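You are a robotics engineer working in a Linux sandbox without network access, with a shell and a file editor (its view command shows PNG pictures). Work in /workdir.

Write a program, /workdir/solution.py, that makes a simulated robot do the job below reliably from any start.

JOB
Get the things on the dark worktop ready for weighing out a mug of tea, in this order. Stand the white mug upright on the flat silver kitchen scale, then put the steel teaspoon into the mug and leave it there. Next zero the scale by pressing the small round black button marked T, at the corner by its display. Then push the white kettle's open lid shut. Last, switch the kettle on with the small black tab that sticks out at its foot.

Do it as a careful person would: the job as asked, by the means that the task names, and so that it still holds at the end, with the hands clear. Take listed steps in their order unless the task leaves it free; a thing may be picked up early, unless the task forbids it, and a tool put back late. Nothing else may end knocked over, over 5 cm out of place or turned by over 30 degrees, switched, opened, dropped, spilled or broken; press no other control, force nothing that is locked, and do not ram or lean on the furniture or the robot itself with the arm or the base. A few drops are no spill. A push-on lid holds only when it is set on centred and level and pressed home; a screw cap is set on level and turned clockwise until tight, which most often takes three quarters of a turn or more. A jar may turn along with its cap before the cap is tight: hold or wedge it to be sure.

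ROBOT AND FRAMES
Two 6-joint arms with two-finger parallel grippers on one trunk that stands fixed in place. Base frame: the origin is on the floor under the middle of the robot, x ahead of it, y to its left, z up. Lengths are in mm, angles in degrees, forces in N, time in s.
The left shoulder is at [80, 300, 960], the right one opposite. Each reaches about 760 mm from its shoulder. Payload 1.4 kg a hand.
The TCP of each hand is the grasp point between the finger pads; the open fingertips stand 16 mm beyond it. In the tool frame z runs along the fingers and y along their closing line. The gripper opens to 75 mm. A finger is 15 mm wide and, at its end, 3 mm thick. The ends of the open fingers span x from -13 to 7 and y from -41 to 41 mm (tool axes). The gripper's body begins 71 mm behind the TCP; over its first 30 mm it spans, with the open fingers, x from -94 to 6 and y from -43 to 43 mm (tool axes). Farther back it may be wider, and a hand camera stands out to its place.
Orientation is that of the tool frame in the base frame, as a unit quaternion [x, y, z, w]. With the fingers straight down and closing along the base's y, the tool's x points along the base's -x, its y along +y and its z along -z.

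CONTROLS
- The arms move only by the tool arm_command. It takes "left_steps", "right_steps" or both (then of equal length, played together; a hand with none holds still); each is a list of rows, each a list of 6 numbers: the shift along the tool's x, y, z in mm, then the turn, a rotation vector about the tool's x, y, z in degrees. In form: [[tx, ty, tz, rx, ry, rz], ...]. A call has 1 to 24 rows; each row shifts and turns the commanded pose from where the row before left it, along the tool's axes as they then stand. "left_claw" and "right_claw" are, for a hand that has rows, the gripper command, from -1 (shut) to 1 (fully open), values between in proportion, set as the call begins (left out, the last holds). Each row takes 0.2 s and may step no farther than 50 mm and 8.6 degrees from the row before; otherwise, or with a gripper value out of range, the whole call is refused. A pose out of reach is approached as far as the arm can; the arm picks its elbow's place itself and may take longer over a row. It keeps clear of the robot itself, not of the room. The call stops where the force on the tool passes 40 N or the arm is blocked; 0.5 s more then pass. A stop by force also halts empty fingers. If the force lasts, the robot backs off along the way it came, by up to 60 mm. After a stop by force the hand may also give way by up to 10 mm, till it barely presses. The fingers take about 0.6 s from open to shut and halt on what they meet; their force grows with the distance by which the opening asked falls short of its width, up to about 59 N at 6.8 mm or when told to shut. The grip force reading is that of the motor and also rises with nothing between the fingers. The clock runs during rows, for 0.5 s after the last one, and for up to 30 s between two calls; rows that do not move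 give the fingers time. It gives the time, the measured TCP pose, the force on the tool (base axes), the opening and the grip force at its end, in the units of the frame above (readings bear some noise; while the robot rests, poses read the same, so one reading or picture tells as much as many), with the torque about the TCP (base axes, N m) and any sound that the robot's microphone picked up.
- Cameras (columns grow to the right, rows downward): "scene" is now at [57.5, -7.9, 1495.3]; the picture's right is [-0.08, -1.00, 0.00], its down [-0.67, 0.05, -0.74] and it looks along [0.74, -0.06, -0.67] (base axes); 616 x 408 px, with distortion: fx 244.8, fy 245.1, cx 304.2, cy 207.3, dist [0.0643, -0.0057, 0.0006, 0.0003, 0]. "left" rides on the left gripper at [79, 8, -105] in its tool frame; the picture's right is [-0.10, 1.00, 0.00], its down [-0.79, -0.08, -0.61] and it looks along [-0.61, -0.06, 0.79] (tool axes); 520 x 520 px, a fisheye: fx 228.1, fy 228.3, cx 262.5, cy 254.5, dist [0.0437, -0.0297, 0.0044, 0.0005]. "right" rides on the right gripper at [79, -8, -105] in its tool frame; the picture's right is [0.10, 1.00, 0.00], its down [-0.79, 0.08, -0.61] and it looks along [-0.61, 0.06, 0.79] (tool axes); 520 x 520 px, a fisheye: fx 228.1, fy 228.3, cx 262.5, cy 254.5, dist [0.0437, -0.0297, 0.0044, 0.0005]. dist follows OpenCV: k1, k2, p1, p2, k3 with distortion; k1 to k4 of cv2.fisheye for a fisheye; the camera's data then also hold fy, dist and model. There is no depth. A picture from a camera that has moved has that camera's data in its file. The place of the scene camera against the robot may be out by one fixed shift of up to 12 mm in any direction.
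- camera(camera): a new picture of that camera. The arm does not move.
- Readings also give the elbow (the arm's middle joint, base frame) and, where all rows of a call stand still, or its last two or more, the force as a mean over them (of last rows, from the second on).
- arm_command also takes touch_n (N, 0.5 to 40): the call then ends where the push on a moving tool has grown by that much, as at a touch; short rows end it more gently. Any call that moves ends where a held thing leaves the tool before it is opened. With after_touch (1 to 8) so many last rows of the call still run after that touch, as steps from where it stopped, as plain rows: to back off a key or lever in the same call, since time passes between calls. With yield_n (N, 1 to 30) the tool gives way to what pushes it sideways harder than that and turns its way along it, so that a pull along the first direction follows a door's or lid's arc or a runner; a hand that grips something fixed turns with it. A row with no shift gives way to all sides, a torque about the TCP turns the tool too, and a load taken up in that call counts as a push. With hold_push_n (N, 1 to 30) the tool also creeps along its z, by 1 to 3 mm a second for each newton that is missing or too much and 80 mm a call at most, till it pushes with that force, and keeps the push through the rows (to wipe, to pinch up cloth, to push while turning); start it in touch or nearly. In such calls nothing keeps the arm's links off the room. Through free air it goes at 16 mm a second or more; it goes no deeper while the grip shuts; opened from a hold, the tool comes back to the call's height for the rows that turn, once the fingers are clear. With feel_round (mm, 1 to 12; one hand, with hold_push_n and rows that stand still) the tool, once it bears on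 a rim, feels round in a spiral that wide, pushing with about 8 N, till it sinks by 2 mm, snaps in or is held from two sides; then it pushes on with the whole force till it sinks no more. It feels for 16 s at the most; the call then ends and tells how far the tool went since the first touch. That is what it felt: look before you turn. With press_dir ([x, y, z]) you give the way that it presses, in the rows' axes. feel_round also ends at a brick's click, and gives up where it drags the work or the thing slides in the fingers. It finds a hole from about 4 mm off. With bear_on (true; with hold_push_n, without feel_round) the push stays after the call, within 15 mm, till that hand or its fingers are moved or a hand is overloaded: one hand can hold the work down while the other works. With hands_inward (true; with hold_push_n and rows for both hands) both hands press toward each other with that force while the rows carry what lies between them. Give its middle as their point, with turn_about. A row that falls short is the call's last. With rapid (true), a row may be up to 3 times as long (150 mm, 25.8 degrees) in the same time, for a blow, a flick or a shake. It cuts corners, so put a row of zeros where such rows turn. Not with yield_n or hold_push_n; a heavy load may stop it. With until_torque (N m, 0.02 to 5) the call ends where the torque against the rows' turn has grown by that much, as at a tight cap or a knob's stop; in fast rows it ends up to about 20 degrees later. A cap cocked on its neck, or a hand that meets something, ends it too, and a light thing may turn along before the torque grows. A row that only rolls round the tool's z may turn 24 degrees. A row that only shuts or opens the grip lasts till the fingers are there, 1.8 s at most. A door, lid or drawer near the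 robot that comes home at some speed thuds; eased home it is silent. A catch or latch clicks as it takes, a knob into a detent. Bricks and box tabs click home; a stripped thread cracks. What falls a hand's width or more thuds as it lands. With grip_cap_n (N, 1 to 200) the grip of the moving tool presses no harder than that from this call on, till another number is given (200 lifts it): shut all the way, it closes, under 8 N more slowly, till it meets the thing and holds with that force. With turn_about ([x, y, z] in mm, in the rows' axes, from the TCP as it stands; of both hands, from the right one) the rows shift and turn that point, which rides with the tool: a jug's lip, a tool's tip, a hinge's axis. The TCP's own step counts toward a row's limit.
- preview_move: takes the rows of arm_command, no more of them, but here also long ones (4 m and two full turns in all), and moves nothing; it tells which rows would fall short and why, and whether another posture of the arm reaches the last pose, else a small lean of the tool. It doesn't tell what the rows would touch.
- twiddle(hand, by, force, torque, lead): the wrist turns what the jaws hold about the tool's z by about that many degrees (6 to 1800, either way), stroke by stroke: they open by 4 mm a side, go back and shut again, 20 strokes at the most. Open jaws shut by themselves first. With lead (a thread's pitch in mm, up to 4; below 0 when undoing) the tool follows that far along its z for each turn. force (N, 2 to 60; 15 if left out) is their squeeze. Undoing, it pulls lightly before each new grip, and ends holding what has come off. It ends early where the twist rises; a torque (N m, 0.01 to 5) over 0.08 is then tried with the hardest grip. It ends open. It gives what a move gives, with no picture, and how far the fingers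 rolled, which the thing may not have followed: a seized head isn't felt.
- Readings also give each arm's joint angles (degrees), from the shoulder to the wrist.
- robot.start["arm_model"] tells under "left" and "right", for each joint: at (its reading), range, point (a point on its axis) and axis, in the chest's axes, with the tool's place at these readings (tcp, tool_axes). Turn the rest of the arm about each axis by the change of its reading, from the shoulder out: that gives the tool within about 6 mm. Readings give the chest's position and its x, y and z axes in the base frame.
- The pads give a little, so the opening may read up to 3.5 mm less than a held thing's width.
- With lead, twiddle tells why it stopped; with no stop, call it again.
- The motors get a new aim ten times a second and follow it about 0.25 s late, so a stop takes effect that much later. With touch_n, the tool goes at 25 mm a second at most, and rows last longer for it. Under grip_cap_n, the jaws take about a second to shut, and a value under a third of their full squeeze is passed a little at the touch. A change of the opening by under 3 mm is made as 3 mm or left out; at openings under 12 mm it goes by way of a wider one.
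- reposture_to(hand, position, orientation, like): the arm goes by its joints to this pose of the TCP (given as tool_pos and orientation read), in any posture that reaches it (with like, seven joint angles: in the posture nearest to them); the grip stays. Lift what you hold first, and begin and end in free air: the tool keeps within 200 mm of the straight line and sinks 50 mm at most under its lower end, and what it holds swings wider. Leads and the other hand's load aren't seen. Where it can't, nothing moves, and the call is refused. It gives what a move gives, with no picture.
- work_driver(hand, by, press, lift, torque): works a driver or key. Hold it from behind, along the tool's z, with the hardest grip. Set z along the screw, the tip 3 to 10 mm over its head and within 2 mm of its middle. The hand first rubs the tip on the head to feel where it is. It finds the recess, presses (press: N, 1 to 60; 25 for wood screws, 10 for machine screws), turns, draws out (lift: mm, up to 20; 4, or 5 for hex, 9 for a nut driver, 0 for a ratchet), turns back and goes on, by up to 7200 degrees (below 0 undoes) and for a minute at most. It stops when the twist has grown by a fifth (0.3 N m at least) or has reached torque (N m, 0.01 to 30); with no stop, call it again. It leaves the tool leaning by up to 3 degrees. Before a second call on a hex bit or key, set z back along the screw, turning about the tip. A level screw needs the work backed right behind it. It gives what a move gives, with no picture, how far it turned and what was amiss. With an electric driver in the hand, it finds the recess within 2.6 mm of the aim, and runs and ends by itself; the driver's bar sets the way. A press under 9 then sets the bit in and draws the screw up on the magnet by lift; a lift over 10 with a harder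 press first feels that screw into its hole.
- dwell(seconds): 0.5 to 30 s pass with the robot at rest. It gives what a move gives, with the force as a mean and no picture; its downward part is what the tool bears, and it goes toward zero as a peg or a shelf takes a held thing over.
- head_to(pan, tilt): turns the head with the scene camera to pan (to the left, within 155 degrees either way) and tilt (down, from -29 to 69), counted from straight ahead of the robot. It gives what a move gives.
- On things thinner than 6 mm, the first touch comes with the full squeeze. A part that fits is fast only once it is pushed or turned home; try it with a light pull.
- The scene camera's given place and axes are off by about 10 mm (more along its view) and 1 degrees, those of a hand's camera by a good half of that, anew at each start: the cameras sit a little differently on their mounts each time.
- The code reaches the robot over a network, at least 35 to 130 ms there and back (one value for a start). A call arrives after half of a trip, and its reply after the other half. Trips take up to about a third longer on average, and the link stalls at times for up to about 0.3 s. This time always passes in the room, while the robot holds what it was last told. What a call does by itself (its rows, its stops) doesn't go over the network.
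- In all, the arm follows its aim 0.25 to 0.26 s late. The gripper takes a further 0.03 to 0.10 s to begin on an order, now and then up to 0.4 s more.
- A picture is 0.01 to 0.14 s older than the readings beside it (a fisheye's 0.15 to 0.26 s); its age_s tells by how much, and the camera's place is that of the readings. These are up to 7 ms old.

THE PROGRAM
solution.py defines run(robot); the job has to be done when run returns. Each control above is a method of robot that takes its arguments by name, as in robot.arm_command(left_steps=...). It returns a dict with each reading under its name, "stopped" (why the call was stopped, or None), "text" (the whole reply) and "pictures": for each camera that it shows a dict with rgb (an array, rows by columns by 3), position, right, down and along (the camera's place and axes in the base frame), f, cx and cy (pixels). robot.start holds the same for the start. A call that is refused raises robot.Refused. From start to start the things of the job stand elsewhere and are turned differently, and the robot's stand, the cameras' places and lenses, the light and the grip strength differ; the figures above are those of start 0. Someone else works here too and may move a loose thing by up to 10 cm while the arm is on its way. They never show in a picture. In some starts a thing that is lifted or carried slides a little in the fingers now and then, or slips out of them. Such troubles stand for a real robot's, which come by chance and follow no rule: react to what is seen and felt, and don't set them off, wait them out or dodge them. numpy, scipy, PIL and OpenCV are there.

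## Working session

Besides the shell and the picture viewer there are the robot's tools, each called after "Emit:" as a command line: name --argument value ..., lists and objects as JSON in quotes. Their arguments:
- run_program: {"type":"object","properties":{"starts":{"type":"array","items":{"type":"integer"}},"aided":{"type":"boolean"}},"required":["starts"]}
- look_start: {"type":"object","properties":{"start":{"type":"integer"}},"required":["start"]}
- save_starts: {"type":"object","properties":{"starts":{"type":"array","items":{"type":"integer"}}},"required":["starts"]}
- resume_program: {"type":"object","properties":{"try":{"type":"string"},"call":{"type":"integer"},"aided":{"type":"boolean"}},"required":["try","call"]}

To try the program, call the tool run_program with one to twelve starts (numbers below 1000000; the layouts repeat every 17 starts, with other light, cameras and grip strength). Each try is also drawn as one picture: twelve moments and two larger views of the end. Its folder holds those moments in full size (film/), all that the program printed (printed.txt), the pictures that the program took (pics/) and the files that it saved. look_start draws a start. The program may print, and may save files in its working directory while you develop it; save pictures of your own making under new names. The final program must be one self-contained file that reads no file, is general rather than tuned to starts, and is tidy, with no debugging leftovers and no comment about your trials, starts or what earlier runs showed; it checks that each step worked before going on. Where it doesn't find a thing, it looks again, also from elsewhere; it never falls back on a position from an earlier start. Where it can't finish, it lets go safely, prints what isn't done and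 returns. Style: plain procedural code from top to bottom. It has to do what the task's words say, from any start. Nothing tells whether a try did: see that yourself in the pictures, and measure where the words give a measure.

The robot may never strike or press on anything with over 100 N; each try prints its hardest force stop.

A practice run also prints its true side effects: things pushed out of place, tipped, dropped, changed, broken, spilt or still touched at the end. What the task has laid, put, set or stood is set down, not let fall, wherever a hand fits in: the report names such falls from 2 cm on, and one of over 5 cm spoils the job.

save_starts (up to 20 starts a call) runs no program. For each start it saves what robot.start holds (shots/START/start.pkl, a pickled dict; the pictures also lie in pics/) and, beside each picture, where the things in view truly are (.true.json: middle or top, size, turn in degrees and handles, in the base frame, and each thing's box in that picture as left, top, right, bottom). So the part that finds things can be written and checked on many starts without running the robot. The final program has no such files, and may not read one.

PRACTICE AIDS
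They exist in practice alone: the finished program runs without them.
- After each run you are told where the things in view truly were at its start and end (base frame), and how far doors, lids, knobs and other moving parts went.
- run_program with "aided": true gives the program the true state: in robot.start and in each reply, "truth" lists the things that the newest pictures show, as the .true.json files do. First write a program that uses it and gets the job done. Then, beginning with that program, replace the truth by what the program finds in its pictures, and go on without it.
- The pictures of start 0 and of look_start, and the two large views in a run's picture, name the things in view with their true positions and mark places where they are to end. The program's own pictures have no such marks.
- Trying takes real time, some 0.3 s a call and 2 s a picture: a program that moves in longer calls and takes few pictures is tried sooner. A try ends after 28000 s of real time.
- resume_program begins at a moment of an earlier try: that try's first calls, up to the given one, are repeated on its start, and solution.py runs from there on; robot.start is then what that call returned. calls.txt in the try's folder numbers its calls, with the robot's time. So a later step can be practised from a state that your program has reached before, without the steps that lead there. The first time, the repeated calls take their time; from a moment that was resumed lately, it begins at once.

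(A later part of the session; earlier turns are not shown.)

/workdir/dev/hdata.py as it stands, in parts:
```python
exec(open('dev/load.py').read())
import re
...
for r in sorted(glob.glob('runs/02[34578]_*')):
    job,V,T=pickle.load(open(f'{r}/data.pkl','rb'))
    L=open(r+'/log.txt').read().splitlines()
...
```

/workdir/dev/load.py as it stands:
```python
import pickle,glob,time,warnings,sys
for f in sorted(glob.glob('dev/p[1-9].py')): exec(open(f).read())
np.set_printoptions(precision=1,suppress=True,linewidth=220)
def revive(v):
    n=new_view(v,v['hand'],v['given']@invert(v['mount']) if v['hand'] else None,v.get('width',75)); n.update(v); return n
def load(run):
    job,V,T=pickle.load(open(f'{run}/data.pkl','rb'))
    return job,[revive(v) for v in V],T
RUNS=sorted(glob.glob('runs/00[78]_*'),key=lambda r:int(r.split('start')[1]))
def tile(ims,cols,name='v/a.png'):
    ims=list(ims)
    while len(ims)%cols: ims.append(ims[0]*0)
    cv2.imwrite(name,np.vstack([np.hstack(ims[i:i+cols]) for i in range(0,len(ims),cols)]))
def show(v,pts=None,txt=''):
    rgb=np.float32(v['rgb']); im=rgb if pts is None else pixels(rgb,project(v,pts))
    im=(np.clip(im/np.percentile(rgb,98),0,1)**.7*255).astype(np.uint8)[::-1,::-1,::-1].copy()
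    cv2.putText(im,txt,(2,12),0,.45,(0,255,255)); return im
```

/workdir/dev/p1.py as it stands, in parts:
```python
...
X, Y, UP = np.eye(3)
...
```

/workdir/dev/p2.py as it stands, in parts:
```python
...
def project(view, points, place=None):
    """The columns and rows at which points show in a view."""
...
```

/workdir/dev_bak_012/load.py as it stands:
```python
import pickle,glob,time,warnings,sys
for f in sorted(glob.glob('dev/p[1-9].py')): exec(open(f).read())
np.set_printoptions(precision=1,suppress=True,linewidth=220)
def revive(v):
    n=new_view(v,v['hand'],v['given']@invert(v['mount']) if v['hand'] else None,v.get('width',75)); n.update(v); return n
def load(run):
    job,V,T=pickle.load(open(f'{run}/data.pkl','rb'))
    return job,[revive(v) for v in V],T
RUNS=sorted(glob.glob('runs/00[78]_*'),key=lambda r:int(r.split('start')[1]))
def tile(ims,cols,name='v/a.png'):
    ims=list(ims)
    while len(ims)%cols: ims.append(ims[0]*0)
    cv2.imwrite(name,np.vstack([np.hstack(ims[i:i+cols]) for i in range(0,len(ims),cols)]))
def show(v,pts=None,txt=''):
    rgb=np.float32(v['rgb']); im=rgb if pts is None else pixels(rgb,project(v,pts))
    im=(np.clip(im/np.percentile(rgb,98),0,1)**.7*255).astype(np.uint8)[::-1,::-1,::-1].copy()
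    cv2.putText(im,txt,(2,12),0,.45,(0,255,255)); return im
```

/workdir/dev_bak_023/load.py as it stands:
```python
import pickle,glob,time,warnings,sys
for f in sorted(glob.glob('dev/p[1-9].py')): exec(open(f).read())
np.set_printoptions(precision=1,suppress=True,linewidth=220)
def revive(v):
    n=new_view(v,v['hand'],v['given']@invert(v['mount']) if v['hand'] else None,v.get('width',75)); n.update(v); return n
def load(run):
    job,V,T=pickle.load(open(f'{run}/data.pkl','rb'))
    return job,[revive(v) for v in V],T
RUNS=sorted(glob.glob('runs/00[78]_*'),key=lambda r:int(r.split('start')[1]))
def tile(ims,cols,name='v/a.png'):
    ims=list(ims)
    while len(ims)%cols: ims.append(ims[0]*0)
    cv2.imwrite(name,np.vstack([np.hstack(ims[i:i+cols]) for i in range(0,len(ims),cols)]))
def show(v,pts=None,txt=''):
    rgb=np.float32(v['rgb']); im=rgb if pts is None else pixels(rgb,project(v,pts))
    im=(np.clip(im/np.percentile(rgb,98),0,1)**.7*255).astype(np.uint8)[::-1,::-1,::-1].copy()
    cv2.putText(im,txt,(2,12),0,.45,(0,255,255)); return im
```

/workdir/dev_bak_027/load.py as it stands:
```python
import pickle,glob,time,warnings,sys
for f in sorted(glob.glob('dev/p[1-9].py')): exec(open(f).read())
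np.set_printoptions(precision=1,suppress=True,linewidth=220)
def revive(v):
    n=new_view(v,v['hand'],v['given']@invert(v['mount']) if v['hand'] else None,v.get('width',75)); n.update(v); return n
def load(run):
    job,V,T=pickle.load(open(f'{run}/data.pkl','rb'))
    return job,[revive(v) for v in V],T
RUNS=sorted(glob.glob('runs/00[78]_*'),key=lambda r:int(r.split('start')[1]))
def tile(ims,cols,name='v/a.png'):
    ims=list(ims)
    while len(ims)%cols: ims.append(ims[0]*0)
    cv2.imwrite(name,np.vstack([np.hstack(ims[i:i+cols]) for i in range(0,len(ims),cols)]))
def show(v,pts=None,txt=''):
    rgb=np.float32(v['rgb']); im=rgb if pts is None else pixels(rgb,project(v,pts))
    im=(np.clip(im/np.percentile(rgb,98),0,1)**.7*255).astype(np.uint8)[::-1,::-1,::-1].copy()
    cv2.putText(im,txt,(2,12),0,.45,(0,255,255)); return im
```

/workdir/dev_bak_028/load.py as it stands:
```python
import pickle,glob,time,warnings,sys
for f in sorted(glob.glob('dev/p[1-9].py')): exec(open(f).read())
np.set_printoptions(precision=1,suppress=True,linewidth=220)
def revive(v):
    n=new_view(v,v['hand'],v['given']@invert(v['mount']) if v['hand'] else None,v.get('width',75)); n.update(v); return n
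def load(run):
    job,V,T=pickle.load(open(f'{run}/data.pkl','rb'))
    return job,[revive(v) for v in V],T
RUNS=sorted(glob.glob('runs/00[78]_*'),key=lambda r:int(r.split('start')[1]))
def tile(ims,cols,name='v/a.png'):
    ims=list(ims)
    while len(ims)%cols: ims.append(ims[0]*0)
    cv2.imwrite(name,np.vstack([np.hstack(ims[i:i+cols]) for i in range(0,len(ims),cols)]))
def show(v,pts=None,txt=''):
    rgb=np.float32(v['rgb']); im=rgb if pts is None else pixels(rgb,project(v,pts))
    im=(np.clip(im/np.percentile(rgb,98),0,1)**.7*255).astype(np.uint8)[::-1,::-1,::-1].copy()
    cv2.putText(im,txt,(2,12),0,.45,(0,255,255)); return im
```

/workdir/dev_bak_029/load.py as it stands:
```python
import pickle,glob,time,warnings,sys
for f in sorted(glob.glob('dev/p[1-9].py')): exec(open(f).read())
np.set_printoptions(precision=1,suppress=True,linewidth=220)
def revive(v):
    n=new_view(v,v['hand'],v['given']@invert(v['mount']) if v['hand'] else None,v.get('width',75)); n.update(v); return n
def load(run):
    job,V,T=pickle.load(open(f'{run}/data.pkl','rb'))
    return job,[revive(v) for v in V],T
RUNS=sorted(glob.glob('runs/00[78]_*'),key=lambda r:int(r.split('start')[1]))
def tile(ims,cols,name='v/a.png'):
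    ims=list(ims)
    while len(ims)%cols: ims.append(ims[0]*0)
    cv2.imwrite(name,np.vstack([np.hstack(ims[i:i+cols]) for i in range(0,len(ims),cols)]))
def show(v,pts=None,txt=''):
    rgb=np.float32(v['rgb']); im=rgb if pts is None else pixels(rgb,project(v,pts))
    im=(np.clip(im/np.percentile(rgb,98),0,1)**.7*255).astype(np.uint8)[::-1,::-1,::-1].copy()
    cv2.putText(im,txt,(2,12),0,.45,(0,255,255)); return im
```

Emit:
run_program --starts '[122,1003,2007,3013,4021,5037,6043,7051,8069,9071,10091,11093]'

```text
start 122: the program ran to its end; ended at 269 s after 131 calls; force stops 0; side effects: none; picture: runs/029_start122/film.png
truly, at the start (base frame, mm): mug middle [551.0, -305.0, 957.0], turned -143.0 degrees; kitchen scale pan top [637.0, 192.0, 928.0], turned 180.0 degrees; teaspoon middle [568.0, -94.0, 917.0], turned -173.0 degrees; tea mug top [565.0, -294.0, 917.0], turned -143.0 degrees; kitchen scale tare button middle [582.0, 296.0, 929.0], slid to -0.0 (shut 0.0, open 2.0); kettle lid middle [763.0, -155.0, 1182.0], turned to 82.0 degrees (shut 0.0, open 82.0); kettle switch middle [665.0, -157.0, 948.0], turned to 0.0 degrees (shut 0.0, open 14.0); kitchen scale middle [637.0, 210.0, 919.0], turned 180.0 degrees
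truly, at the end (base frame, mm): mug middle [618.0, 49.0, 959.0], turned -111.0 degrees; kitchen scale pan top [638.0, 192.0, 928.0], turned 180.0 degrees; teaspoon middle [568.0, -94.0, 917.0], turned -173.0 degrees; tea mug top [626.0, 80.0, 929.0], turned -111.0 degrees; kitchen scale tare button middle [583.0, 296.0, 929.0], slid to -0.0 (shut 0.0, open 2.0); kettle lid middle [763.0, -155.0, 1182.0], turned to 82.0 degrees (shut 0.0, open 82.0); kettle switch middle [665.0, -157.0, 948.0], turned to 0.0 degrees (shut 0.0, open 14.0); kitchen scale middle [638.0, 210.0, 919.0], turned 180.0 degrees
truly, parts that move: kitchen scale tare button slides from 0 (shut) to 2 (open) mm: -0 at the start, -0 to -0 on the way, -0 at the end; kettle lid turns from 0 (shut) to 82 (open) degrees: 82 at the start, 82 to 82 on the way, 82 at the end; kettle switch turns from 0 (shut) to 14 (open) degrees: 0 at the start, 0 to 0 on the way, 0 at the end; top sink counter drawer slides from 0 (shut) to 475 (open) mm: 0 at the start, 0 to 0 on the way, 0 at the end; dial turns from 0 (shut) to 355 (open) degrees: 0 at the start, 0 to 0 on the way, 0 at the end; second sink counter drawer slides from 0 (shut) to 475 (open) mm: 0 at the start, 0 to 0 on the way, 0 at the end
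Stopped: the mug was not found. Not done: stand the mug on the scale, put the spoon into the mug, zero the scale, shut the kettle's lid, switch the kettle on.

start 1003: the program ran to its end; ended at 613 s after 277 calls; force stops 0; side effects: none; picture: runs/029_start1003/film.png
truly, at the start (base frame, mm): mug middle [614.0, -355.0, 957.0], turned 142.0 degrees; kitchen scale pan top [637.0, 192.0, 928.0], turned 180.0 degrees; teaspoon middle [599.0, -126.0, 917.0], turned -134.0 degrees; tea mug top [628.0, -366.0, 917.0], turned 142.0 degrees; kitchen scale tare button middle [582.0, 296.0, 929.0], slid to -0.0 (shut 0.0, open 2.0); kettle lid middle [763.0, -155.0, 1182.0], turned to 82.0 degrees (shut 0.0, open 82.0); kettle switch middle [665.0, -157.0, 948.0], turned to 0.0 degrees (shut 0.0, open 14.0); kitchen scale middle [637.0, 210.0, 919.0], turned 180.0 degrees
truly, at the end (base frame, mm): mug middle [629.0, 196.0, 975.0], turned -167.0 degrees; kitchen scale pan top [638.0, 192.0, 928.0], turned 180.0 degrees; teaspoon middle [655.0, 188.0, 996.0], turned 126.0 degrees; tea mug top [647.0, 200.0, 935.0], turned -167.0 degrees; kitchen scale tare button middle [583.0, 296.0, 929.0], slid to -0.0 (shut 0.0, open 2.0); kettle lid middle [763.0, -105.0, 1125.0], turned to -0.0 degrees (shut 0.0, open 82.0); kettle switch middle [667.0, -157.0, 939.0], turned to 14.0 degrees (shut 0.0, open 14.0)
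truly, parts that move: kitchen scale tare button slides from 0 (shut) to 2 (open) mm: -0 at the start, -0 to 2 on the way, -0 at the end; kettle lid turns from 0 (shut) to 82 (open) degrees: 82 at the start, -0 to 82 on the way, -0 at the end; kettle switch turns from 0 (shut) to 14 (open) degrees: 0 at the start, 0 to 14 on the way, 14 at the end; top sink counter drawer slides from 0 (shut) to 475 (open) mm: 0 at the start, 0 to 0 on the way, 0 at the end; dial turns from 0 (shut) to 355 (open) degrees: 0 at the start, 0 to 0 on the way, 0 at the end; second sink counter drawer slides from 0 (shut) to 475 (open) mm: 0 at the start, 0 to 0 on the way, 0 at the end

start 2007: the program ran to its end; ended at 547 s after 257 calls; force stops 0; side effects: none; picture: runs/029_start2007/film.png
truly, at the start (base frame, mm): mug middle [525.0, -400.0, 957.0], turned 43.0 degrees; kitchen scale pan top [637.0, 92.0, 928.0], turned 180.0 degrees; teaspoon middle [562.0, -214.0, 917.0], turned -52.0 degrees; tea mug top [512.0, -412.0, 917.0], turned 43.0 degrees; kitchen scale tare button middle [582.0, 196.0, 929.0], slid to -0.0 (shut 0.0, open 2.0); kettle lid middle [763.0, -255.0, 1182.0], turned to 82.0 degrees (shut 0.0, open 82.0); kettle switch middle [665.0, -257.0, 948.0], turned to 0.0 degrees (shut 0.0, open 14.0); kitchen scale middle [637.0, 110.0, 919.0], turned 180.0 degrees
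truly, at the end (base frame, mm): mug middle [659.0, 91.0, 975.0], turned -32.0 degrees; kitchen scale pan top [637.0, 92.0, 928.0], turned -180.0 degrees; teaspoon middle [623.0, 88.0, 999.0], turned 50.0 degrees; tea mug top [643.0, 100.0, 935.0], turned -32.0 degrees; kitchen scale tare button middle [582.0, 196.0, 929.0], slid to -0.0 (shut 0.0, open 2.0); kettle lid middle [763.0, -205.0, 1125.0], turned to -0.0 degrees (shut 0.0, open 82.0); kettle switch middle [667.0, -257.0, 939.0], turned to 14.0 degrees (shut 0.0, open 14.0)
truly, parts that move: kitchen scale tare button slides from 0 (shut) to 2 (open) mm: -0 at the start, -0 to 2 on the way, -0 at the end; kettle lid turns from 0 (shut) to 82 (open) degrees: 82 at the start, -0 to 82 on the way, -0 at the end; kettle switch turns from 0 (shut) to 14 (open) degrees: 0 at the start, 0 to 14 on the way, 14 at the end; top sink counter drawer slides from 0 (shut) to 475 (open) mm: 0 at the start, 0 to 0 on the way, 0 at the end; dial turns from 0 (shut) to 355 (open) degrees: 0 at the start, 0 to 0 on the way, 0 at the end; second sink counter drawer slides from 0 (shut) to 475 (open) mm: 0 at the start, 0 to 0 on the way, 0 at the end

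start 3013: the program ran to its end; ended at 659 s after 319 calls; force stops 0; side effects: tea mug tipped; mug was let fall 4 cm into its place; picture: runs/029_start3013/film.png
truly, at the start (base frame, mm): mug middle [554.0, -186.0, 957.0], turned -5.0 degrees; kitchen scale pan top [637.0, 192.0, 928.0], turned 180.0 degrees; teaspoon middle [640.0, -45.0, 917.0], turned 90.0 degrees; kitchen scale tare button middle [582.0, 296.0, 929.0], slid to -0.0 (shut 0.0, open 2.0); kettle lid middle [763.0, -155.0, 1182.0], turned to 82.0 degrees (shut 0.0, open 82.0); kettle switch middle [665.0, -157.0, 948.0], turned to 0.0 degrees (shut 0.0, open 14.0); kitchen scale middle [637.0, 210.0, 919.0], turned 180.0 degrees; kitchen timer middle [750.0, -330.0, 927.0], turned -90.0 degrees; dial middle [750.0, -330.0, 958.0], turned to 0.0 degrees (shut 0.0, open 355.0); top sink counter drawer middle [719.0, -89.0, 787.0], slid to 0.0 (shut 0.0, open 475.0); kettle base middle [762.0, -102.0, 921.0], turned -90.0 degrees; kettle middle [762.0, -133.0, 1024.0], turned -90.0 degrees
truly, at the end (base frame, mm): mug middle [642.0, -20.0, 948.0], turned -67.0 degrees; kitchen scale pan top [637.0, 192.0, 928.0], turned 180.0 degrees; teaspoon middle [657.0, -44.0, 917.0], turned 85.0 degrees; tea mug top [598.0, -17.0, 947.0], turned -67.0 degrees; kitchen scale tare button middle [582.0, 296.0, 929.0], slid to -0.0 (shut 0.0, open 2.0); kettle lid middle [763.0, -155.0, 1182.0], turned to 81.9 degrees (shut 0.0, open 82.0); kettle switch middle [665.0, -157.0, 948.0], turned to 0.0 degrees (shut 0.0, open 14.0)
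truly, parts that move: kitchen scale tare button slides from 0 (shut) to 2 (open) mm: -0 at the start, -0 to -0 on the way, -0 at the end; kettle lid turns from 0 (shut) to 82 (open) degrees: 82 at the start, 81.9 to 82 on the way, 81.9 at the end; kettle switch turns from 0 (shut) to 14 (open) degrees: 0 at the start, 0 to 0 on the way, 0 at the end; dial turns from 0 (shut) to 355 (open) degrees: 0 at the start, 0 to 0 on the way, 0 at the end; top sink counter drawer slides from 0 (shut) to 475 (open) mm: 0 at the start, 0 to 0 on the way, 0 at the end; second sink counter drawer slides from 0 (shut) to 475 (open) mm: 0 at the start, 0 to 0 on the way, 0 at the end
Stopped: the mug was not found. Not done: stand the mug on the scale, put the spoon into the mug, zero the scale, shut the kettle's lid, switch the kettle on.

start 4021: the program ran to its end; ended at 387 s after 178 calls; force stops 0; side effects: none; picture: runs/029_start4021/film.png
truly, at the start (base frame, mm): mug middle [529.0, -482.0, 957.0], turned -138.0 degrees; kitchen scale pan top [587.0, 42.0, 928.0], turned 180.0 degrees; teaspoon middle [469.0, -233.0, 917.0], turned 66.0 degrees; kitchen scale tare button middle [532.0, 146.0, 929.0], slid to -0.0 (shut 0.0, open 2.0); kettle lid middle [713.0, -305.0, 1182.0], turned to 82.0 degrees (shut 0.0, open 82.0); kettle switch middle [615.0, -307.0, 948.0], turned to 0.0 degrees (shut 0.0, open 14.0); kitchen scale middle [587.0, 60.0, 919.0], turned 180.0 degrees
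truly, at the end (base frame, mm): mug middle [584.0, 18.0, 975.0], turned -58.0 degrees; kitchen scale pan top [588.0, 42.0, 928.0], turned 180.0 degrees; teaspoon middle [594.0, 49.0, 1001.0], turned -144.0 degrees; tea mug top [575.0, 34.0, 935.0], turned -58.0 degrees; kitchen scale tare button middle [533.0, 146.0, 929.0], slid to -0.0 (shut 0.0, open 2.0); kettle lid middle [713.0, -255.0, 1125.0], turned to -0.0 degrees (shut 0.0, open 82.0); kettle switch middle [617.0, -307.0, 939.0], turned to 14.0 degrees (shut 0.0, open 14.0); dial middle [700.0, -480.0, 958.0], turned to 0.0 degrees (shut 0.0, open 355.0); kitchen timer middle [700.0, -480.0, 927.0], turned -90.0 degrees
truly, parts that move: kitchen scale tare button slides from 0 (shut) to 2 (open) mm: -0 at the start, -0 to 2 on the way, -0 at the end; kettle lid turns from 0 (shut) to 82 (open) degrees: 82 at the start, -0 to 82 on the way, -0 at the end; kettle switch turns from 0 (shut) to 14 (open) degrees: 0 at the start, 0 to 14 on the way, 14 at the end; dial turns from 0 (shut) to 355 (open) degrees: 0 at the start, 0 to 0 on the way, 0 at the end; top sink counter drawer slides from 0 (shut) to 475 (open) mm: 0 at the start, 0 to 0 on the way, 0 at the end; second sink counter drawer slides from 0 (shut) to 475 (open) mm: 0 at the start, 0 to 0 on the way, 0 at the end

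start 5037: the program ran to its end; ended at 537 s after 240 calls; force stops 0; side effects: none; picture: runs/029_start5037/film.png
truly, at the start (base frame, mm): mug middle [532.0, -211.0, 957.0], turned 65.0 degrees; kitchen scale pan top [637.0, 192.0, 928.0], turned 180.0 degrees; teaspoon middle [565.0, -27.0, 917.0], turned -19.0 degrees; kitchen scale tare button middle [582.0, 296.0, 929.0], slid to -0.0 (shut 0.0, open 2.0); kettle lid middle [763.0, -155.0, 1182.0], turned to 82.0 degrees (shut 0.0, open 82.0); kettle switch middle [665.0, -157.0, 948.0], turned to 0.0 degrees (shut 0.0, open 14.0); kitchen scale middle [637.0, 210.0, 919.0], turned 180.0 degrees; kitchen timer middle [750.0, -330.0, 927.0], turned -90.0 degrees; dial middle [750.0, -330.0, 958.0], turned to 0.0 degrees (shut 0.0, open 355.0)
truly, at the end (base frame, mm): mug middle [662.0, 187.0, 975.0], turned -1.0 degrees; kitchen scale pan top [638.0, 192.0, 928.0], turned 180.0 degrees; teaspoon middle [626.0, 173.0, 998.0], turned 40.0 degrees; tea mug top [644.0, 187.0, 935.0], turned -1.0 degrees; kitchen scale tare button middle [583.0, 296.0, 929.0], slid to -0.0 (shut 0.0, open 2.0); kettle lid middle [763.0, -105.0, 1125.0], turned to -0.0 degrees (shut 0.0, open 82.0); kettle switch middle [666.0, -157.0, 939.0], turned to 14.0 degrees (shut 0.0, open 14.0)
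truly, parts that move: kitchen scale tare button slides from 0 (shut) to 2 (open) mm: -0 at the start, -0 to 2 on the way, -0 at the end; kettle lid turns from 0 (shut) to 82 (open) degrees: 82 at the start, -0 to 82 on the way, -0 at the end; kettle switch turns from 0 (shut) to 14 (open) degrees: 0 at the start, 0 to 14 on the way, 14 at the end; dial turns from 0 (shut) to 355 (open) degrees: 0 at the start, 0 to 0 on the way, 0 at the end; top sink counter drawer slides from 0 (shut) to 475 (open) mm: 0 at the start, 0 to 0 on the way, 0 at the end; second sink counter drawer slides from 0 (shut) to 475 (open) mm: 0 at the start, 0 to 0 on the way, 0 at the end

start 6043: the program ran to its end; ended at 427 s after 195 calls; force stops 0; side effects: none; picture: runs/029_start6043/film.png
truly, at the start (base frame, mm): mug middle [496.0, -447.0, 957.0], turned 62.0 degrees; kitchen scale pan top [587.0, 42.0, 928.0], turned 180.0 degrees; teaspoon middle [490.0, -211.0, 917.0], turned -48.0 degrees; tea mug top [488.0, -463.0, 917.0], turned 62.0 degrees; kitchen scale tare button middle [532.0, 146.0, 929.0], slid to -0.0 (shut 0.0, open 2.0); kettle lid middle [713.0, -305.0, 1182.0], turned to 82.0 degrees (shut 0.0, open 82.0); kettle switch middle [615.0, -307.0, 948.0], turned to 0.0 degrees (shut 0.0, open 14.0); kitchen scale middle [587.0, 60.0, 919.0], turned 180.0 degrees
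truly, at the end (base frame, mm): mug middle [594.0, 52.0, 975.0], turned 35.0 degrees; kitchen scale pan top [588.0, 42.0, 928.0], turned 180.0 degrees; teaspoon middle [598.0, 53.0, 999.0], turned -153.0 degrees; tea mug top [580.0, 42.0, 935.0], turned 35.0 degrees; kitchen scale tare button middle [533.0, 146.0, 929.0], slid to -0.0 (shut 0.0, open 2.0); kettle lid middle [713.0, -255.0, 1125.0], turned to -0.0 degrees (shut 0.0, open 82.0); kettle switch middle [616.0, -307.0, 939.0], turned to 14.0 degrees (shut 0.0, open 14.0); dial middle [700.0, -480.0, 958.0], turned to 0.0 degrees (shut 0.0, open 355.0); kitchen timer middle [700.0, -480.0, 927.0], turned -90.0 degrees
truly, parts that move: kitchen scale tare button slides from 0 (shut) to 2 (open) mm: -0 at the start, -0 to 2 on the way, -0 at the end; kettle lid turns from 0 (shut) to 82 (open) degrees: 82 at the start, -0 to 82 on the way, -0 at the end; kettle switch turns from 0 (shut) to 14 (open) degrees: 0 at the start, 0 to 14 on the way, 14 at the end; dial turns from 0 (shut) to 355 (open) degrees: 0 at the start, 0 to 0 on the way, 0 at the end; top sink counter drawer slides from 0 (shut) to 475 (open) mm: 0 at the start, 0 to 0 on the way, 0 at the end; second sink counter drawer slides from 0 (shut) to 475 (open) mm: 0 at the start, 0 to 0 on the way, 0 at the end

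start 7051: the program ran to its end; ended at 450 s after 198 calls; force stops 0; side effects: none; picture: runs/029_start7051/film.png
truly, at the start (base frame, mm): mug middle [546.0, -355.0, 957.0], turned -84.0 degrees; kitchen scale pan top [587.0, 42.0, 928.0], turned 180.0 degrees; teaspoon middle [451.0, -99.0, 917.0], turned 72.0 degrees; tea mug top [544.0, -337.0, 917.0], turned -84.0 degrees; kitchen scale tare button middle [532.0, 146.0, 929.0], slid to -0.0 (shut 0.0, open 2.0); kettle lid middle [713.0, -305.0, 1182.0], turned to 82.0 degrees (shut 0.0, open 82.0); kettle switch middle [615.0, -307.0, 948.0], turned to 0.0 degrees (shut 0.0, open 14.0); kitchen scale middle [587.0, 60.0, 919.0], turned 180.0 degrees; top sink counter drawer middle [669.0, -239.0, 787.0], slid to 0.0 (shut 0.0, open 475.0); kettle base middle [712.0, -252.0, 921.0], turned -90.0 degrees; kettle middle [712.0, -283.0, 1024.0], turned -90.0 degrees; kitchen timer middle [700.0, -480.0, 927.0], turned -90.0 degrees; dial middle [700.0, -480.0, 958.0], turned to 0.0 degrees (shut 0.0, open 355.0); second sink counter drawer middle [669.0, -239.0, 641.0], slid to 0.0 (shut 0.0, open 475.0)
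truly, at the end (base frame, mm): mug middle [589.0, 50.0, 975.0], turned -1.0 degrees; teaspoon middle [584.0, 71.0, 1000.0], turned -129.0 degrees; tea mug top [571.0, 50.0, 935.0], turned -1.0 degrees; kitchen scale tare button middle [533.0, 146.0, 929.0], slid to -0.0 (shut 0.0, open 2.0); kettle lid middle [713.0, -255.0, 1125.0], turned to -0.0 degrees (shut 0.0, open 82.0); kettle switch middle [617.0, -307.0, 939.0], turned to 14.0 degrees (shut 0.0, open 14.0); dial middle [700.0, -480.0, 958.0], turned to 0.0 degrees (shut 0.0, open 355.0); kitchen timer middle [700.0, -480.0, 927.0], turned -90.0 degrees
truly, parts that move: kitchen scale tare button slides from 0 (shut) to 2 (open) mm: -0 at the start, -0 to 2 on the way, -0 at the end; kettle lid turns from 0 (shut) to 82 (open) degrees: 82 at the start, -0 to 82 on the way, -0 at the end; kettle switch turns from 0 (shut) to 14 (open) degrees: 0 at the start, 0 to 14 on the way, 14 at the end; top sink counter drawer slides from 0 (shut) to 475 (open) mm: 0 at the start, 0 to 0 on the way, 0 at the end; dial turns from 0 (shut) to 355 (open) degrees: 0 at the start, 0 to 0 on the way, 0 at the end; second sink counter drawer slides from 0 (shut) to 475 (open) mm: 0 at the start, 0 to 0 on the way, 0 at the end

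start 8069: the program ran to its end; ended at 448 s after 207 calls; force stops 0; side effects: none; picture: runs/029_start8069/film.png
truly, at the start (base frame, mm): mug middle [506.0, -484.0, 957.0], turned -6.0 degrees; kitchen scale pan top [587.0, 42.0, 928.0], turned 180.0 degrees; teaspoon middle [499.0, -253.0, 917.0], turned -72.0 degrees; tea mug top [488.0, -482.0, 917.0], turned -6.0 degrees; kitchen scale tare button middle [532.0, 146.0, 929.0], slid to -0.0 (shut 0.0, open 2.0); kettle lid middle [713.0, -305.0, 1182.0], turned to 82.0 degrees (shut 0.0, open 82.0); kettle switch middle [615.0, -307.0, 948.0], turned to 0.0 degrees (shut 0.0, open 14.0); kitchen scale middle [587.0, 60.0, 919.0], turned 180.0 degrees
truly, at the end (base frame, mm): mug middle [604.0, 38.0, 975.0], turned 11.0 degrees; kitchen scale pan top [588.0, 42.0, 928.0], turned 180.0 degrees; teaspoon middle [609.0, 40.0, 1000.0], turned 160.0 degrees; tea mug top [587.0, 34.0, 935.0], turned 11.0 degrees; kitchen scale tare button middle [533.0, 146.0, 929.0], slid to -0.0 (shut 0.0, open 2.0); kettle lid middle [713.0, -255.0, 1125.0], turned to -0.0 degrees (shut 0.0, open 82.0); kettle switch middle [616.0, -307.0, 939.0], turned to 14.0 degrees (shut 0.0, open 14.0); dial middle [700.0, -480.0, 958.0], turned to 0.0 degrees (shut 0.0, open 355.0); kitchen timer middle [700.0, -480.0, 927.0], turned -90.0 degrees
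truly, parts that move: kitchen scale tare button slides from 0 (shut) to 2 (open) mm: -0 at the start, -0 to 2 on the way, -0 at the end; kettle lid turns from 0 (shut) to 82 (open) degrees: 82 at the start, -0 to 82 on the way, -0 at the end; kettle switch turns from 0 (shut) to 14 (open) degrees: 0 at the start, 0 to 14 on the way, 14 at the end; dial turns from 0 (shut) to 355 (open) degrees: 0 at the start, 0 to 0 on the way, 0 at the end; top sink counter drawer slides from 0 (shut) to 475 (open) mm: 0 at the start, 0 to 0 on the way, 0 at the end; second sink counter drawer slides from 0 (shut) to 475 (open) mm: 0 at the start, 0 to 0 on the way, 0 at the end

start 9071: the program ran to its end; ended at 470 s after 206 calls; force stops 0; side effects: none; picture: runs/029_start9071/film.png
truly, at the start (base frame, mm): mug middle [544.0, -368.0, 957.0], turned -53.0 degrees; kitchen scale pan top [587.0, 42.0, 928.0], turned 180.0 degrees; teaspoon middle [529.0, -112.0, 917.0], turned -18.0 degrees; tea mug top [533.0, -354.0, 917.0], turned -53.0 degrees; kitchen scale tare button middle [532.0, 146.0, 929.0], slid to -0.0 (shut 0.0, open 2.0); kettle lid middle [713.0, -305.0, 1182.0], turned to 82.0 degrees (shut 0.0, open 82.0); kettle switch middle [615.0, -307.0, 948.0], turned to 0.0 degrees (shut 0.0, open 14.0); kitchen scale middle [587.0, 60.0, 919.0], turned 180.0 degrees
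truly, at the end (base frame, mm): mug middle [598.0, 38.0, 975.0], turned -22.0 degrees; kitchen scale pan top [588.0, 42.0, 928.0], turned -180.0 degrees; teaspoon middle [595.0, 61.0, 999.0], turned -105.0 degrees; tea mug top [582.0, 44.0, 935.0], turned -22.0 degrees; kitchen scale tare button middle [533.0, 146.0, 929.0], slid to -0.0 (shut 0.0, open 2.0); kettle lid middle [713.0, -255.0, 1125.0], turned to -0.0 degrees (shut 0.0, open 82.0); kettle switch middle [617.0, -307.0, 939.0], turned to 14.0 degrees (shut 0.0, open 14.0); dial middle [700.0, -480.0, 958.0], turned to 0.0 degrees (shut 0.0, open 355.0); kitchen timer middle [700.0, -480.0, 927.0], turned -90.0 degrees; kettle middle [712.0, -283.0, 1024.0], turned -90.0 degrees
truly, parts that move: kitchen scale tare button slides from 0 (shut) to 2 (open) mm: -0 at the start, -0 to 2 on the way, -0 at the end; kettle lid turns from 0 (shut) to 82 (open) degrees: 82 at the start, -0 to 82 on the way, -0 at the end; kettle switch turns from 0 (shut) to 14 (open) degrees: 0 at the start, 0 to 14 on the way, 14 at the end; dial turns from 0 (shut) to 355 (open) degrees: 0 at the start, 0 to 0 on the way, 0 at the end; top sink counter drawer slides from 0 (shut) to 475 (open) mm: 0 at the start, 0 to 0 on the way, 0 at the end; second sink counter drawer slides from 0 (shut) to 475 (open) mm: 0 at the start, 0 to 0 on the way, 0 at the end

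start 10091: the program ran to its end; ended at 507 s after 236 calls; force stops 0; side effects: none; picture: runs/029_start10091/film.png
truly, at the start (base frame, mm): mug middle [544.0, -368.0, 957.0], turned -53.0 degrees; kitchen scale pan top [587.0, 42.0, 928.0], turned 180.0 degrees; teaspoon middle [529.0, -112.0, 917.0], turned -18.0 degrees; tea mug top [533.0, -354.0, 917.0], turned -53.0 degrees; kitchen scale tare button middle [532.0, 146.0, 929.0], slid to -0.0 (shut 0.0, open 2.0); kettle lid middle [713.0, -305.0, 1182.0], turned to 82.0 degrees (shut 0.0, open 82.0); kettle switch middle [615.0, -307.0, 948.0], turned to 0.0 degrees (shut 0.0, open 14.0); kitchen scale middle [587.0, 60.0, 919.0], turned 180.0 degrees
truly, at the end (base frame, mm): mug middle [592.0, 43.0, 975.0], turned -24.0 degrees; teaspoon middle [589.0, 63.0, 998.0], turned -111.0 degrees; tea mug top [575.0, 51.0, 935.0], turned -24.0 degrees; kitchen scale tare button middle [533.0, 146.0, 929.0], slid to -0.0 (shut 0.0, open 2.0); kettle lid middle [713.0, -255.0, 1125.0], turned to -0.0 degrees (shut 0.0, open 82.0); kettle switch middle [616.0, -307.0, 939.0], turned to 14.0 degrees (shut 0.0, open 14.0); dial middle [700.0, -480.0, 958.0], turned to 0.0 degrees (shut 0.0, open 355.0); kitchen timer middle [700.0, -480.0, 927.0], turned -90.0 degrees; kettle middle [712.0, -283.0, 1024.0], turned -90.0 degrees
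truly, parts that move: kitchen scale tare button slides from 0 (shut) to 2 (open) mm: -0 at the start, -0 to 2 on the way, -0 at the end; kettle lid turns from 0 (shut) to 82 (open) degrees: 82 at the start, -0 to 82 on the way, -0 at the end; kettle switch turns from 0 (shut) to 14 (open) degrees: 0 at the start, 0 to 14 on the way, 14 at the end; dial turns from 0 (shut) to 355 (open) degrees: 0 at the start, 0 to 0 on the way, 0 at the end; top sink counter drawer slides from 0 (shut) to 475 (open) mm: 0 at the start, 0 to 0 on the way, 0 at the end; second sink counter drawer slides from 0 (shut) to 475 (open) mm: 0 at the start, 0 to 0 on the way, 0 at the end

start 11093: the program ran to its end; ended at 382 s after 171 calls; force stops 0; side effects: none; picture: runs/029_start11093/film.png
truly, at the start (base frame, mm): mug middle [529.0, -482.0, 957.0], turned -138.0 degrees; kitchen scale pan top [587.0, 42.0, 928.0], turned 180.0 degrees; teaspoon middle [469.0, -233.0, 917.0], turned 66.0 degrees; tea mug top [542.0, -470.0, 917.0], turned -138.0 degrees; kitchen scale tare button middle [532.0, 146.0, 929.0], slid to -0.0 (shut 0.0, open 2.0); kettle lid middle [713.0, -305.0, 1182.0], turned to 82.0 degrees (shut 0.0, open 82.0); kettle switch middle [615.0, -307.0, 948.0], turned to 0.0 degrees (shut 0.0, open 14.0); kitchen scale middle [587.0, 60.0, 919.0], turned 180.0 degrees
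truly, at the end (base frame, mm): mug middle [581.0, 37.0, 975.0], turned -57.0 degrees; teaspoon middle [590.0, 66.0, 1000.0], turned -141.0 degrees; tea mug top [571.0, 52.0, 935.0], turned -57.0 degrees; kitchen scale tare button middle [533.0, 146.0, 929.0], slid to -0.0 (shut 0.0, open 2.0); kettle lid middle [713.0, -255.0, 1125.0], turned to -0.0 degrees (shut 0.0, open 82.0); kettle switch middle [617.0, -307.0, 939.0], turned to 14.0 degrees (shut 0.0, open 14.0); dial middle [700.0, -480.0, 958.0], turned to 0.0 degrees (shut 0.0, open 355.0); kitchen timer middle [700.0, -480.0, 927.0], turned -90.0 degrees
truly, parts that move: kitchen scale tare button slides from 0 (shut) to 2 (open) mm: -0 at the start, -0 to 2 on the way, -0 at the end; kettle lid turns from 0 (shut) to 82 (open) degrees: 82 at the start, -0 to 82 on the way, -0 at the end; kettle switch turns from 0 (shut) to 14 (open) degrees: 0 at the start, 0 to 14 on the way, 14 at the end; dial turns from 0 (shut) to 355 (open) degrees: 0 at the start, 0 to 0 on the way, 0 at the end; top sink counter drawer slides from 0 (shut) to 475 (open) mm: 0 at the start, 0 to 0 on the way, 0 at the end; second sink counter drawer slides from 0 (shut) to 475 (open) mm: 0 at the start, 0 to 0 on the way, 0 at the end
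```

```bash
cd /workdir && python3 dev/brief.py 'runs/029_*' | sed -E 's/<#[0-9]+ tip\[[^]]*\] heard: click>/clk/g' | cut -c1-420; echo; sed -n '/^stand_mug/,$p' runs/029_start122/log.txt | grep -v -E 'LOOK|w7[45]\.[0-9] g0' | cut -c1-150 | head -60
```

```text
029_start1003 | mu rh 4.1 | mu lF 0.8 | sp rh 8.2 | sp lF 4.2 GRASP-FAIL | sp lF 6.9 clk lid:T clk lid:F clk 
029_start10091 | mu rF 1.3 GRASP-FAIL | mu rF 1.4 GRASP-FAIL | mu rF 1.7 | sp rF 3.1 clk lid:T clk lid:F clk 
029_start11093 | mu rF 2.5 | sp rF 1.8 clk lid:T clk lid:F clk 
029_start122 | mu rh 3.8 | mu lF 0.6 <#70 tip[629.8 104.9 131.1] the held thing left the tool> SURVEY SURVEY Stopped: the mug was not found. Not done: stand the mug on the scale, put the spoon into the mug, zero the scale, shut the kettle's lid, switch the kettle on.
029_start2007 | mu rh 3.4 | mu lF 0.6 NOTSEEN | mu rh 3.6 | mu lF 0.6 | sp rF 2.7 clk lid:T clk lid:F clk 
029_start3013 | mu rh 3.7 <#39 tip[594.7 -67.7 155.3] the held thing left the tool> | mu lF 4.4 NOTSEEN | mu lF 4.4 NOTSEEN GRASP-FAIL SURVEY SURVEY | mu lF 4.3 NOTSEEN | mu lF 4.4 NOTSEEN GRASP-FAIL SURVEY SURVEY | mu lF 4.3 NOTSEEN | mu lF 4.4 NOTSEEN GRASP-FAIL SURVEY SURVEY Stopped: the mug was not found. Not done: stand the mug on the scale, put the spoon into the mug, zero the scale, shut the kettle's lid, swit
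029_start4021 | mu rF 2.6 | sp rF 1.8 clk lid:T clk lid:F clk 
029_start5037 | mu rh 4.1 | mu lF 1.0 | sp lh 6.4 | sp rF 3.7 clk lid:T clk lid:F clk 
029_start6043 | mu rF 2.1 <#37 tip[540.4 -388.0 124.6] the held thing left the tool> | mu rF 2.3 | sp rF 1.6 clk lid:T clk lid:F clk 
029_start7051 | mu rF 2.2 | sp rF 2.0 <#83 tip[440.2 -111.0 24.7] the held thing left the tool> GRASP-FAIL <#84 tip[440.1 -111.0 24.7] the held thing left the tool> | sp rF 1.9 clk lid:T clk lid:F clk 
029_start8069 | mu rh 3.9 | mu lF 0.8 | sp rF 1.5 clk lid:T clk lid:F clk 
029_start9071 | mu rF 1.3 | sp rF 3.1 <#91 tip[515.2 -98.0 87.8] the held thing left the tool> | sp rF 3.3 clk lid:T clk lid:F clk 

stand_mug_on_scale 
  plan_transfer mug[565 -295 907 yaw -141]
  = right final=hop cost 3.8 goal [565 0 907 yaw -140] J[-1 14 100 14 20 -15] -> J[36 35 69 21 -9 7] (1.5s)
  seen_in_place 
  = [564 -296 907 yaw -141] (0.1s)
  grasp 
    #31 t80 r W46 tip[507.0 -282.2 116.1] F2 lag[1 2 -4 -0 0 0] w46.1 g0   
    #32 t83 r  tip[556.3 -256.7 70.8] F-1 lag[4 1 -1 -0 -0 -0] w46.1 g0    miss[-3 1 -3]
    #33 t84 r  tip[560.1 -257.1 73.7] F-1 lag[3 1 -1 -0 -0 -0] w46.1 g0    miss[1 0 0]
    #34 t87 r W0 tip[560.9 -257.4 74.4] F-0 lag[2 1 -1 -0 -0 0] w8.9 g57   
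    #35 t89 r  tip[561.7 -257.1 76.4] F-2 lag[1 1 -4 -0 0 0] w8.6 g56    EXERT 3.0
    #36 t92 r  tip[560.4 -257.5 101.8] F-5 lag[-1 1 7 -0 -1 0] w7.4 g57    miss[2 -0 -10]
    #37 t93 r  tip[559.8 -256.9 108.2] F-6 lag[-1 0 10 -0 -1 0] w7.4 g57    miss[1 1 -2]
  = True (0.1s)
  deliver 
    #38 t98 r  tip[608.5 -108.9 176.4] F-8 lag[-47 150 -65 1 2 -0] w7.4 g57   
    #39 t102 r  tip[561.2 39.1 109.7] F-1 lag[-1 -1 3 -0 -0 -0] w7.4 g57    miss[1 1 -3]
    #42 t105 r  tip[560.7 39.5 105.1] F-3 lag[-2 -2 9 0 -1 -0] w7.4 g57    miss[1 1 -6]
    #43 t107 r  tip[559.8 38.4 112.8] F-0 lag[-2 -1 7 0 -1 -0] w7.4 g57    miss[-0 -0 2]
    #44 t110 r  tip[559.8 38.4 76.3] F-1 lag[-1 -1 2 0 -0 -0] w7.4 g57    miss[-0 -0 5]
    #45 t112 r  tip[558.6 38.0 74.6] F-2 lag[-0 -1 4 0 -0 0] w7.4 g57    EXERT -0.5
  = None (1.4s)
  #46 t114 r  tip[558.8 37.6 74.9] F1 lag[-0 -0 4 0 -0 0] w7.4 g57    EXERT 0.0
  #47 t116 r W13 tip[559.0 38.6 76.3] F-0 lag[-1 -1 2 0 -0 -0] w14.4 g0   
  #48 t118 r W46 tip[558.4 38.1 75.9] F-1 lag[-0 -1 3 0 -0 0] w46.3 g0   
  #49 t120 r  tip[509.5 14.4 126.4] F2 lag[-3 -1 2 0 -0 -0] w46.3 g0    miss[3 0 1]
  search mug near 564 -0 907
  = [571 6 907 yaw -129] (1.3s)
  plan_transfer mug[571 6 907 yaw -129]
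  = left final=final cost 0.6 goal [635 194 925 yaw -105] J[-24 37 67 22 -13 9] -> J[-5 35 67 24 -8 6] (1.2s)
  seen_in_place 
  = [570 9 907 yaw -129] (0.1s)
  grasp 
    #65 t153 l W46 tip[557.4 68.1 113.4] F-2 lag[2 -3 -2 -0 0 -0] w46.1 g0   
    #66 t156 l  tip[601.7 29.8 74.6] F-2 lag[2 -3 -2 -0 -0 -0] w46.1 g0    miss[-0 -0 0]
    #67 t158 l W0 tip[602.1 29.8 74.7] F-1 lag[2 -3 -2 -0 0 -0] w8.9 g57   
    #68 t160 l  tip[603.3 29.3 76.0] F-4 lag[1 -2 -4 -0 0 -0] w8.9 g57    EXERT 3.0
    #69 t163 l  tip[603.3 29.6 113.6] F-5 lag[-1 -2 -6 0 1 -0] w8.6 g57    miss[1 -0 1]
  = True (0.0s)
  deliver 
    #70 t166 l  tip[629.8 104.9 131.1] F-2 lag[0 -0 -0 -0 -0 -0] w0.0 g40 stopped in row 9 (left hand): the held thing left the tool; the commanded po
  = None (1.2s)
  #73 t170 l  tip[630.1 102.5 132.3] F1 lag[-0 1 -1 0 0 -0] w0.0 g39    EXERT 0.0
  #74 t172 l W13 tip[630.1 102.6 132.3] F-2 lag[-0 1 -1 0 0 -0] w13.9 g0   
  #75 t174 l W46 tip[630.0 102.3 132.4] F-2 lag[-0 1 -1 0 0 -0] w46.1 g0   
  #76 t176 l  tip[580.9 124.7 177.1] F1 lag[-4 4 2 0 0 -0] w46.1 g0    miss[4 -3 -3]
  search mug near 606 73 907
    survey 
    survey 
```

View /workdir/runs/029_start122/film.png

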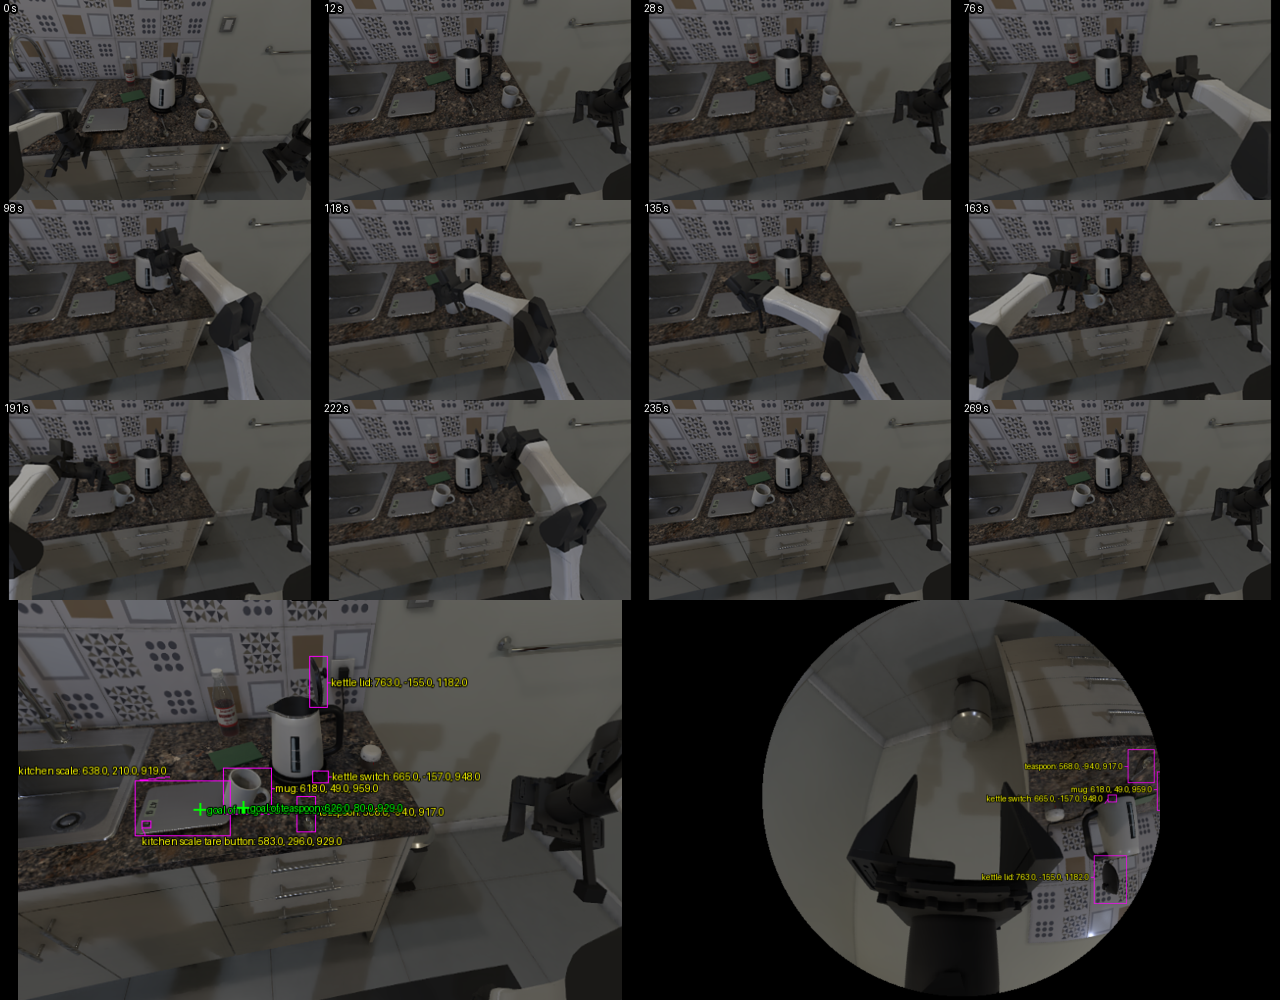

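```bash
cd /workdir && sed -n '/^stand_mug/,$p' runs/029_start3013/log.txt | grep -v -E 'w7[45]\.[0-9] g0' | cut -c1-140 | sed -n '2,3p;10,28p'; grep -n -E 'LOOK' runs/029_start122/log.txt | sed -n '13,18p' | cut -c1-60; cat > dev/t2.py <<'EOF'
exec(open('dev/load.py').read())
ims=[]
for r,ns,p in (('runs/029_start122',(14,15,16),[620,65,50]),('runs/029_start3013',(9,10,11),[635,-25,40])):
    job,V,T=pickle.load(open(f'{r}/data.pkl','rb'))
    for n in ns:
        v=V[n]; c=project(v,np.array(p)+job.top*UP)
        rgb=np.float32(v['rgb']); im=(np.clip(rgb/np.percentile(rgb,99),0,1)**.8*255).astype(np.uint8)
        im=cv2.getRectSubPix(im,(220,220),tuple(map(float,c)))[::-1,::-1,::-1].copy()
        cv2.putText(im,'%s %d'%(r[14:],n),(2,12),0,.45,(0,255,255)); ims.append(im)
tile(ims,6)
EOF
python3 dev/t2.py
```

```text
  plan_transfer mug[540 -189 910 yaw -6]
  = right final=hop cost 3.7 goal [565 -50 910 yaw -60] J[3 22 84 43 48 -52] -> J[33 31 75 20 -15 11] (1.5s)
    #33 t86 r  tip[513.1 -164.7 78.5] F2 lag[0 1 -5 -0 1 -0] w46.1 g0    miss[3 2 4]
    #34 t88 r  tip[512.0 -165.5 74.6] F1 lag[-1 0 -5 -0 1 -0] w46.1 g0    miss[1 1 -0]
    #35 t90 r W0 tip[513.1 -165.5 73.1] F3 lag[-2 0 -3 -0 1 -0] w9.0 g58   
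    #36 t92 r  tip[513.5 -166.2 73.7] F-3 lag[-3 1 -4 -0 1 -0] w9.0 g58    EXERT 3.0
    #37 t95 r  tip[506.2 -166.0 106.4] F-5 lag[1 -0 3 -0 -1 -0] w9.0 g58    miss[-4 1 -6]
    #38 t97 r  tip[509.8 -166.9 109.4] F-3 lag[1 0 5 0 -1 0] w8.8 g58    miss[0 -0 -2]
  = True (0.1s)
  deliver 
    #39 t102 r  tip[594.7 -67.7 155.3] F0 lag[0 -0 0 -0 -0 -0] w0.0 g41 stopped in row 13 (right hand): the held thing left the tool; the co
    #41 LOOK 8 right drift[0.5 -2.3 -3.1 -0.5 0.3 0.0]
  = None (1.3s)
  #42 t105 r  tip[594.7 -67.6 150.6] F1 lag[0 0 0 0 0 0] w0.0 g41    EXERT 0.0
  #43 t107 r W13 tip[594.9 -67.9 150.6] F0 lag[-0 0 0 0 0 0] w14.0 g0   
  #44 t109 r W46 tip[594.7 -67.6 150.6] F1 lag[0 0 0 0 0 0] w46.1 g0   
  #45 t112 r  tip[553.2 -104.7 194.0] F3 lag[-3 -4 3 0 0 0] w46.1 g0    miss[3 4 -3]
  search mug near 619 -102 910
    #49 LOOK 9 right drift[-0.3 -2.2 -1.9 -0.6 0.1 0.0]
    #52 LOOK 10 right drift[0.7 -0.5 -1.7 0.1 0.5 0.2]
    #56 LOOK 11 right drift[-0.9 1.3 -2.6 -1.3 -0.1 0.3]
68:  #64 LOOK 12 left drift[1.0 1.0 -2.7 0.2 0.2 -0.1]
80:    #72 LOOK 13 left drift[0.8 -0.6 -2.1 0.2 0.4 -0.3]
89:    #80 LOOK 14 left drift[0.5 -0.3 -2.5 0.3 0.1 -0.1]
91:    #83 LOOK 15 left drift[0.0 0.0 0.0 0.0 0.0 0.0]
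93:    #86 LOOK 16 left drift[-0.1 -1.6 -1.5 0.0 0.5 -0.3]
96:      #89 LOOK 17 None drift[]
```

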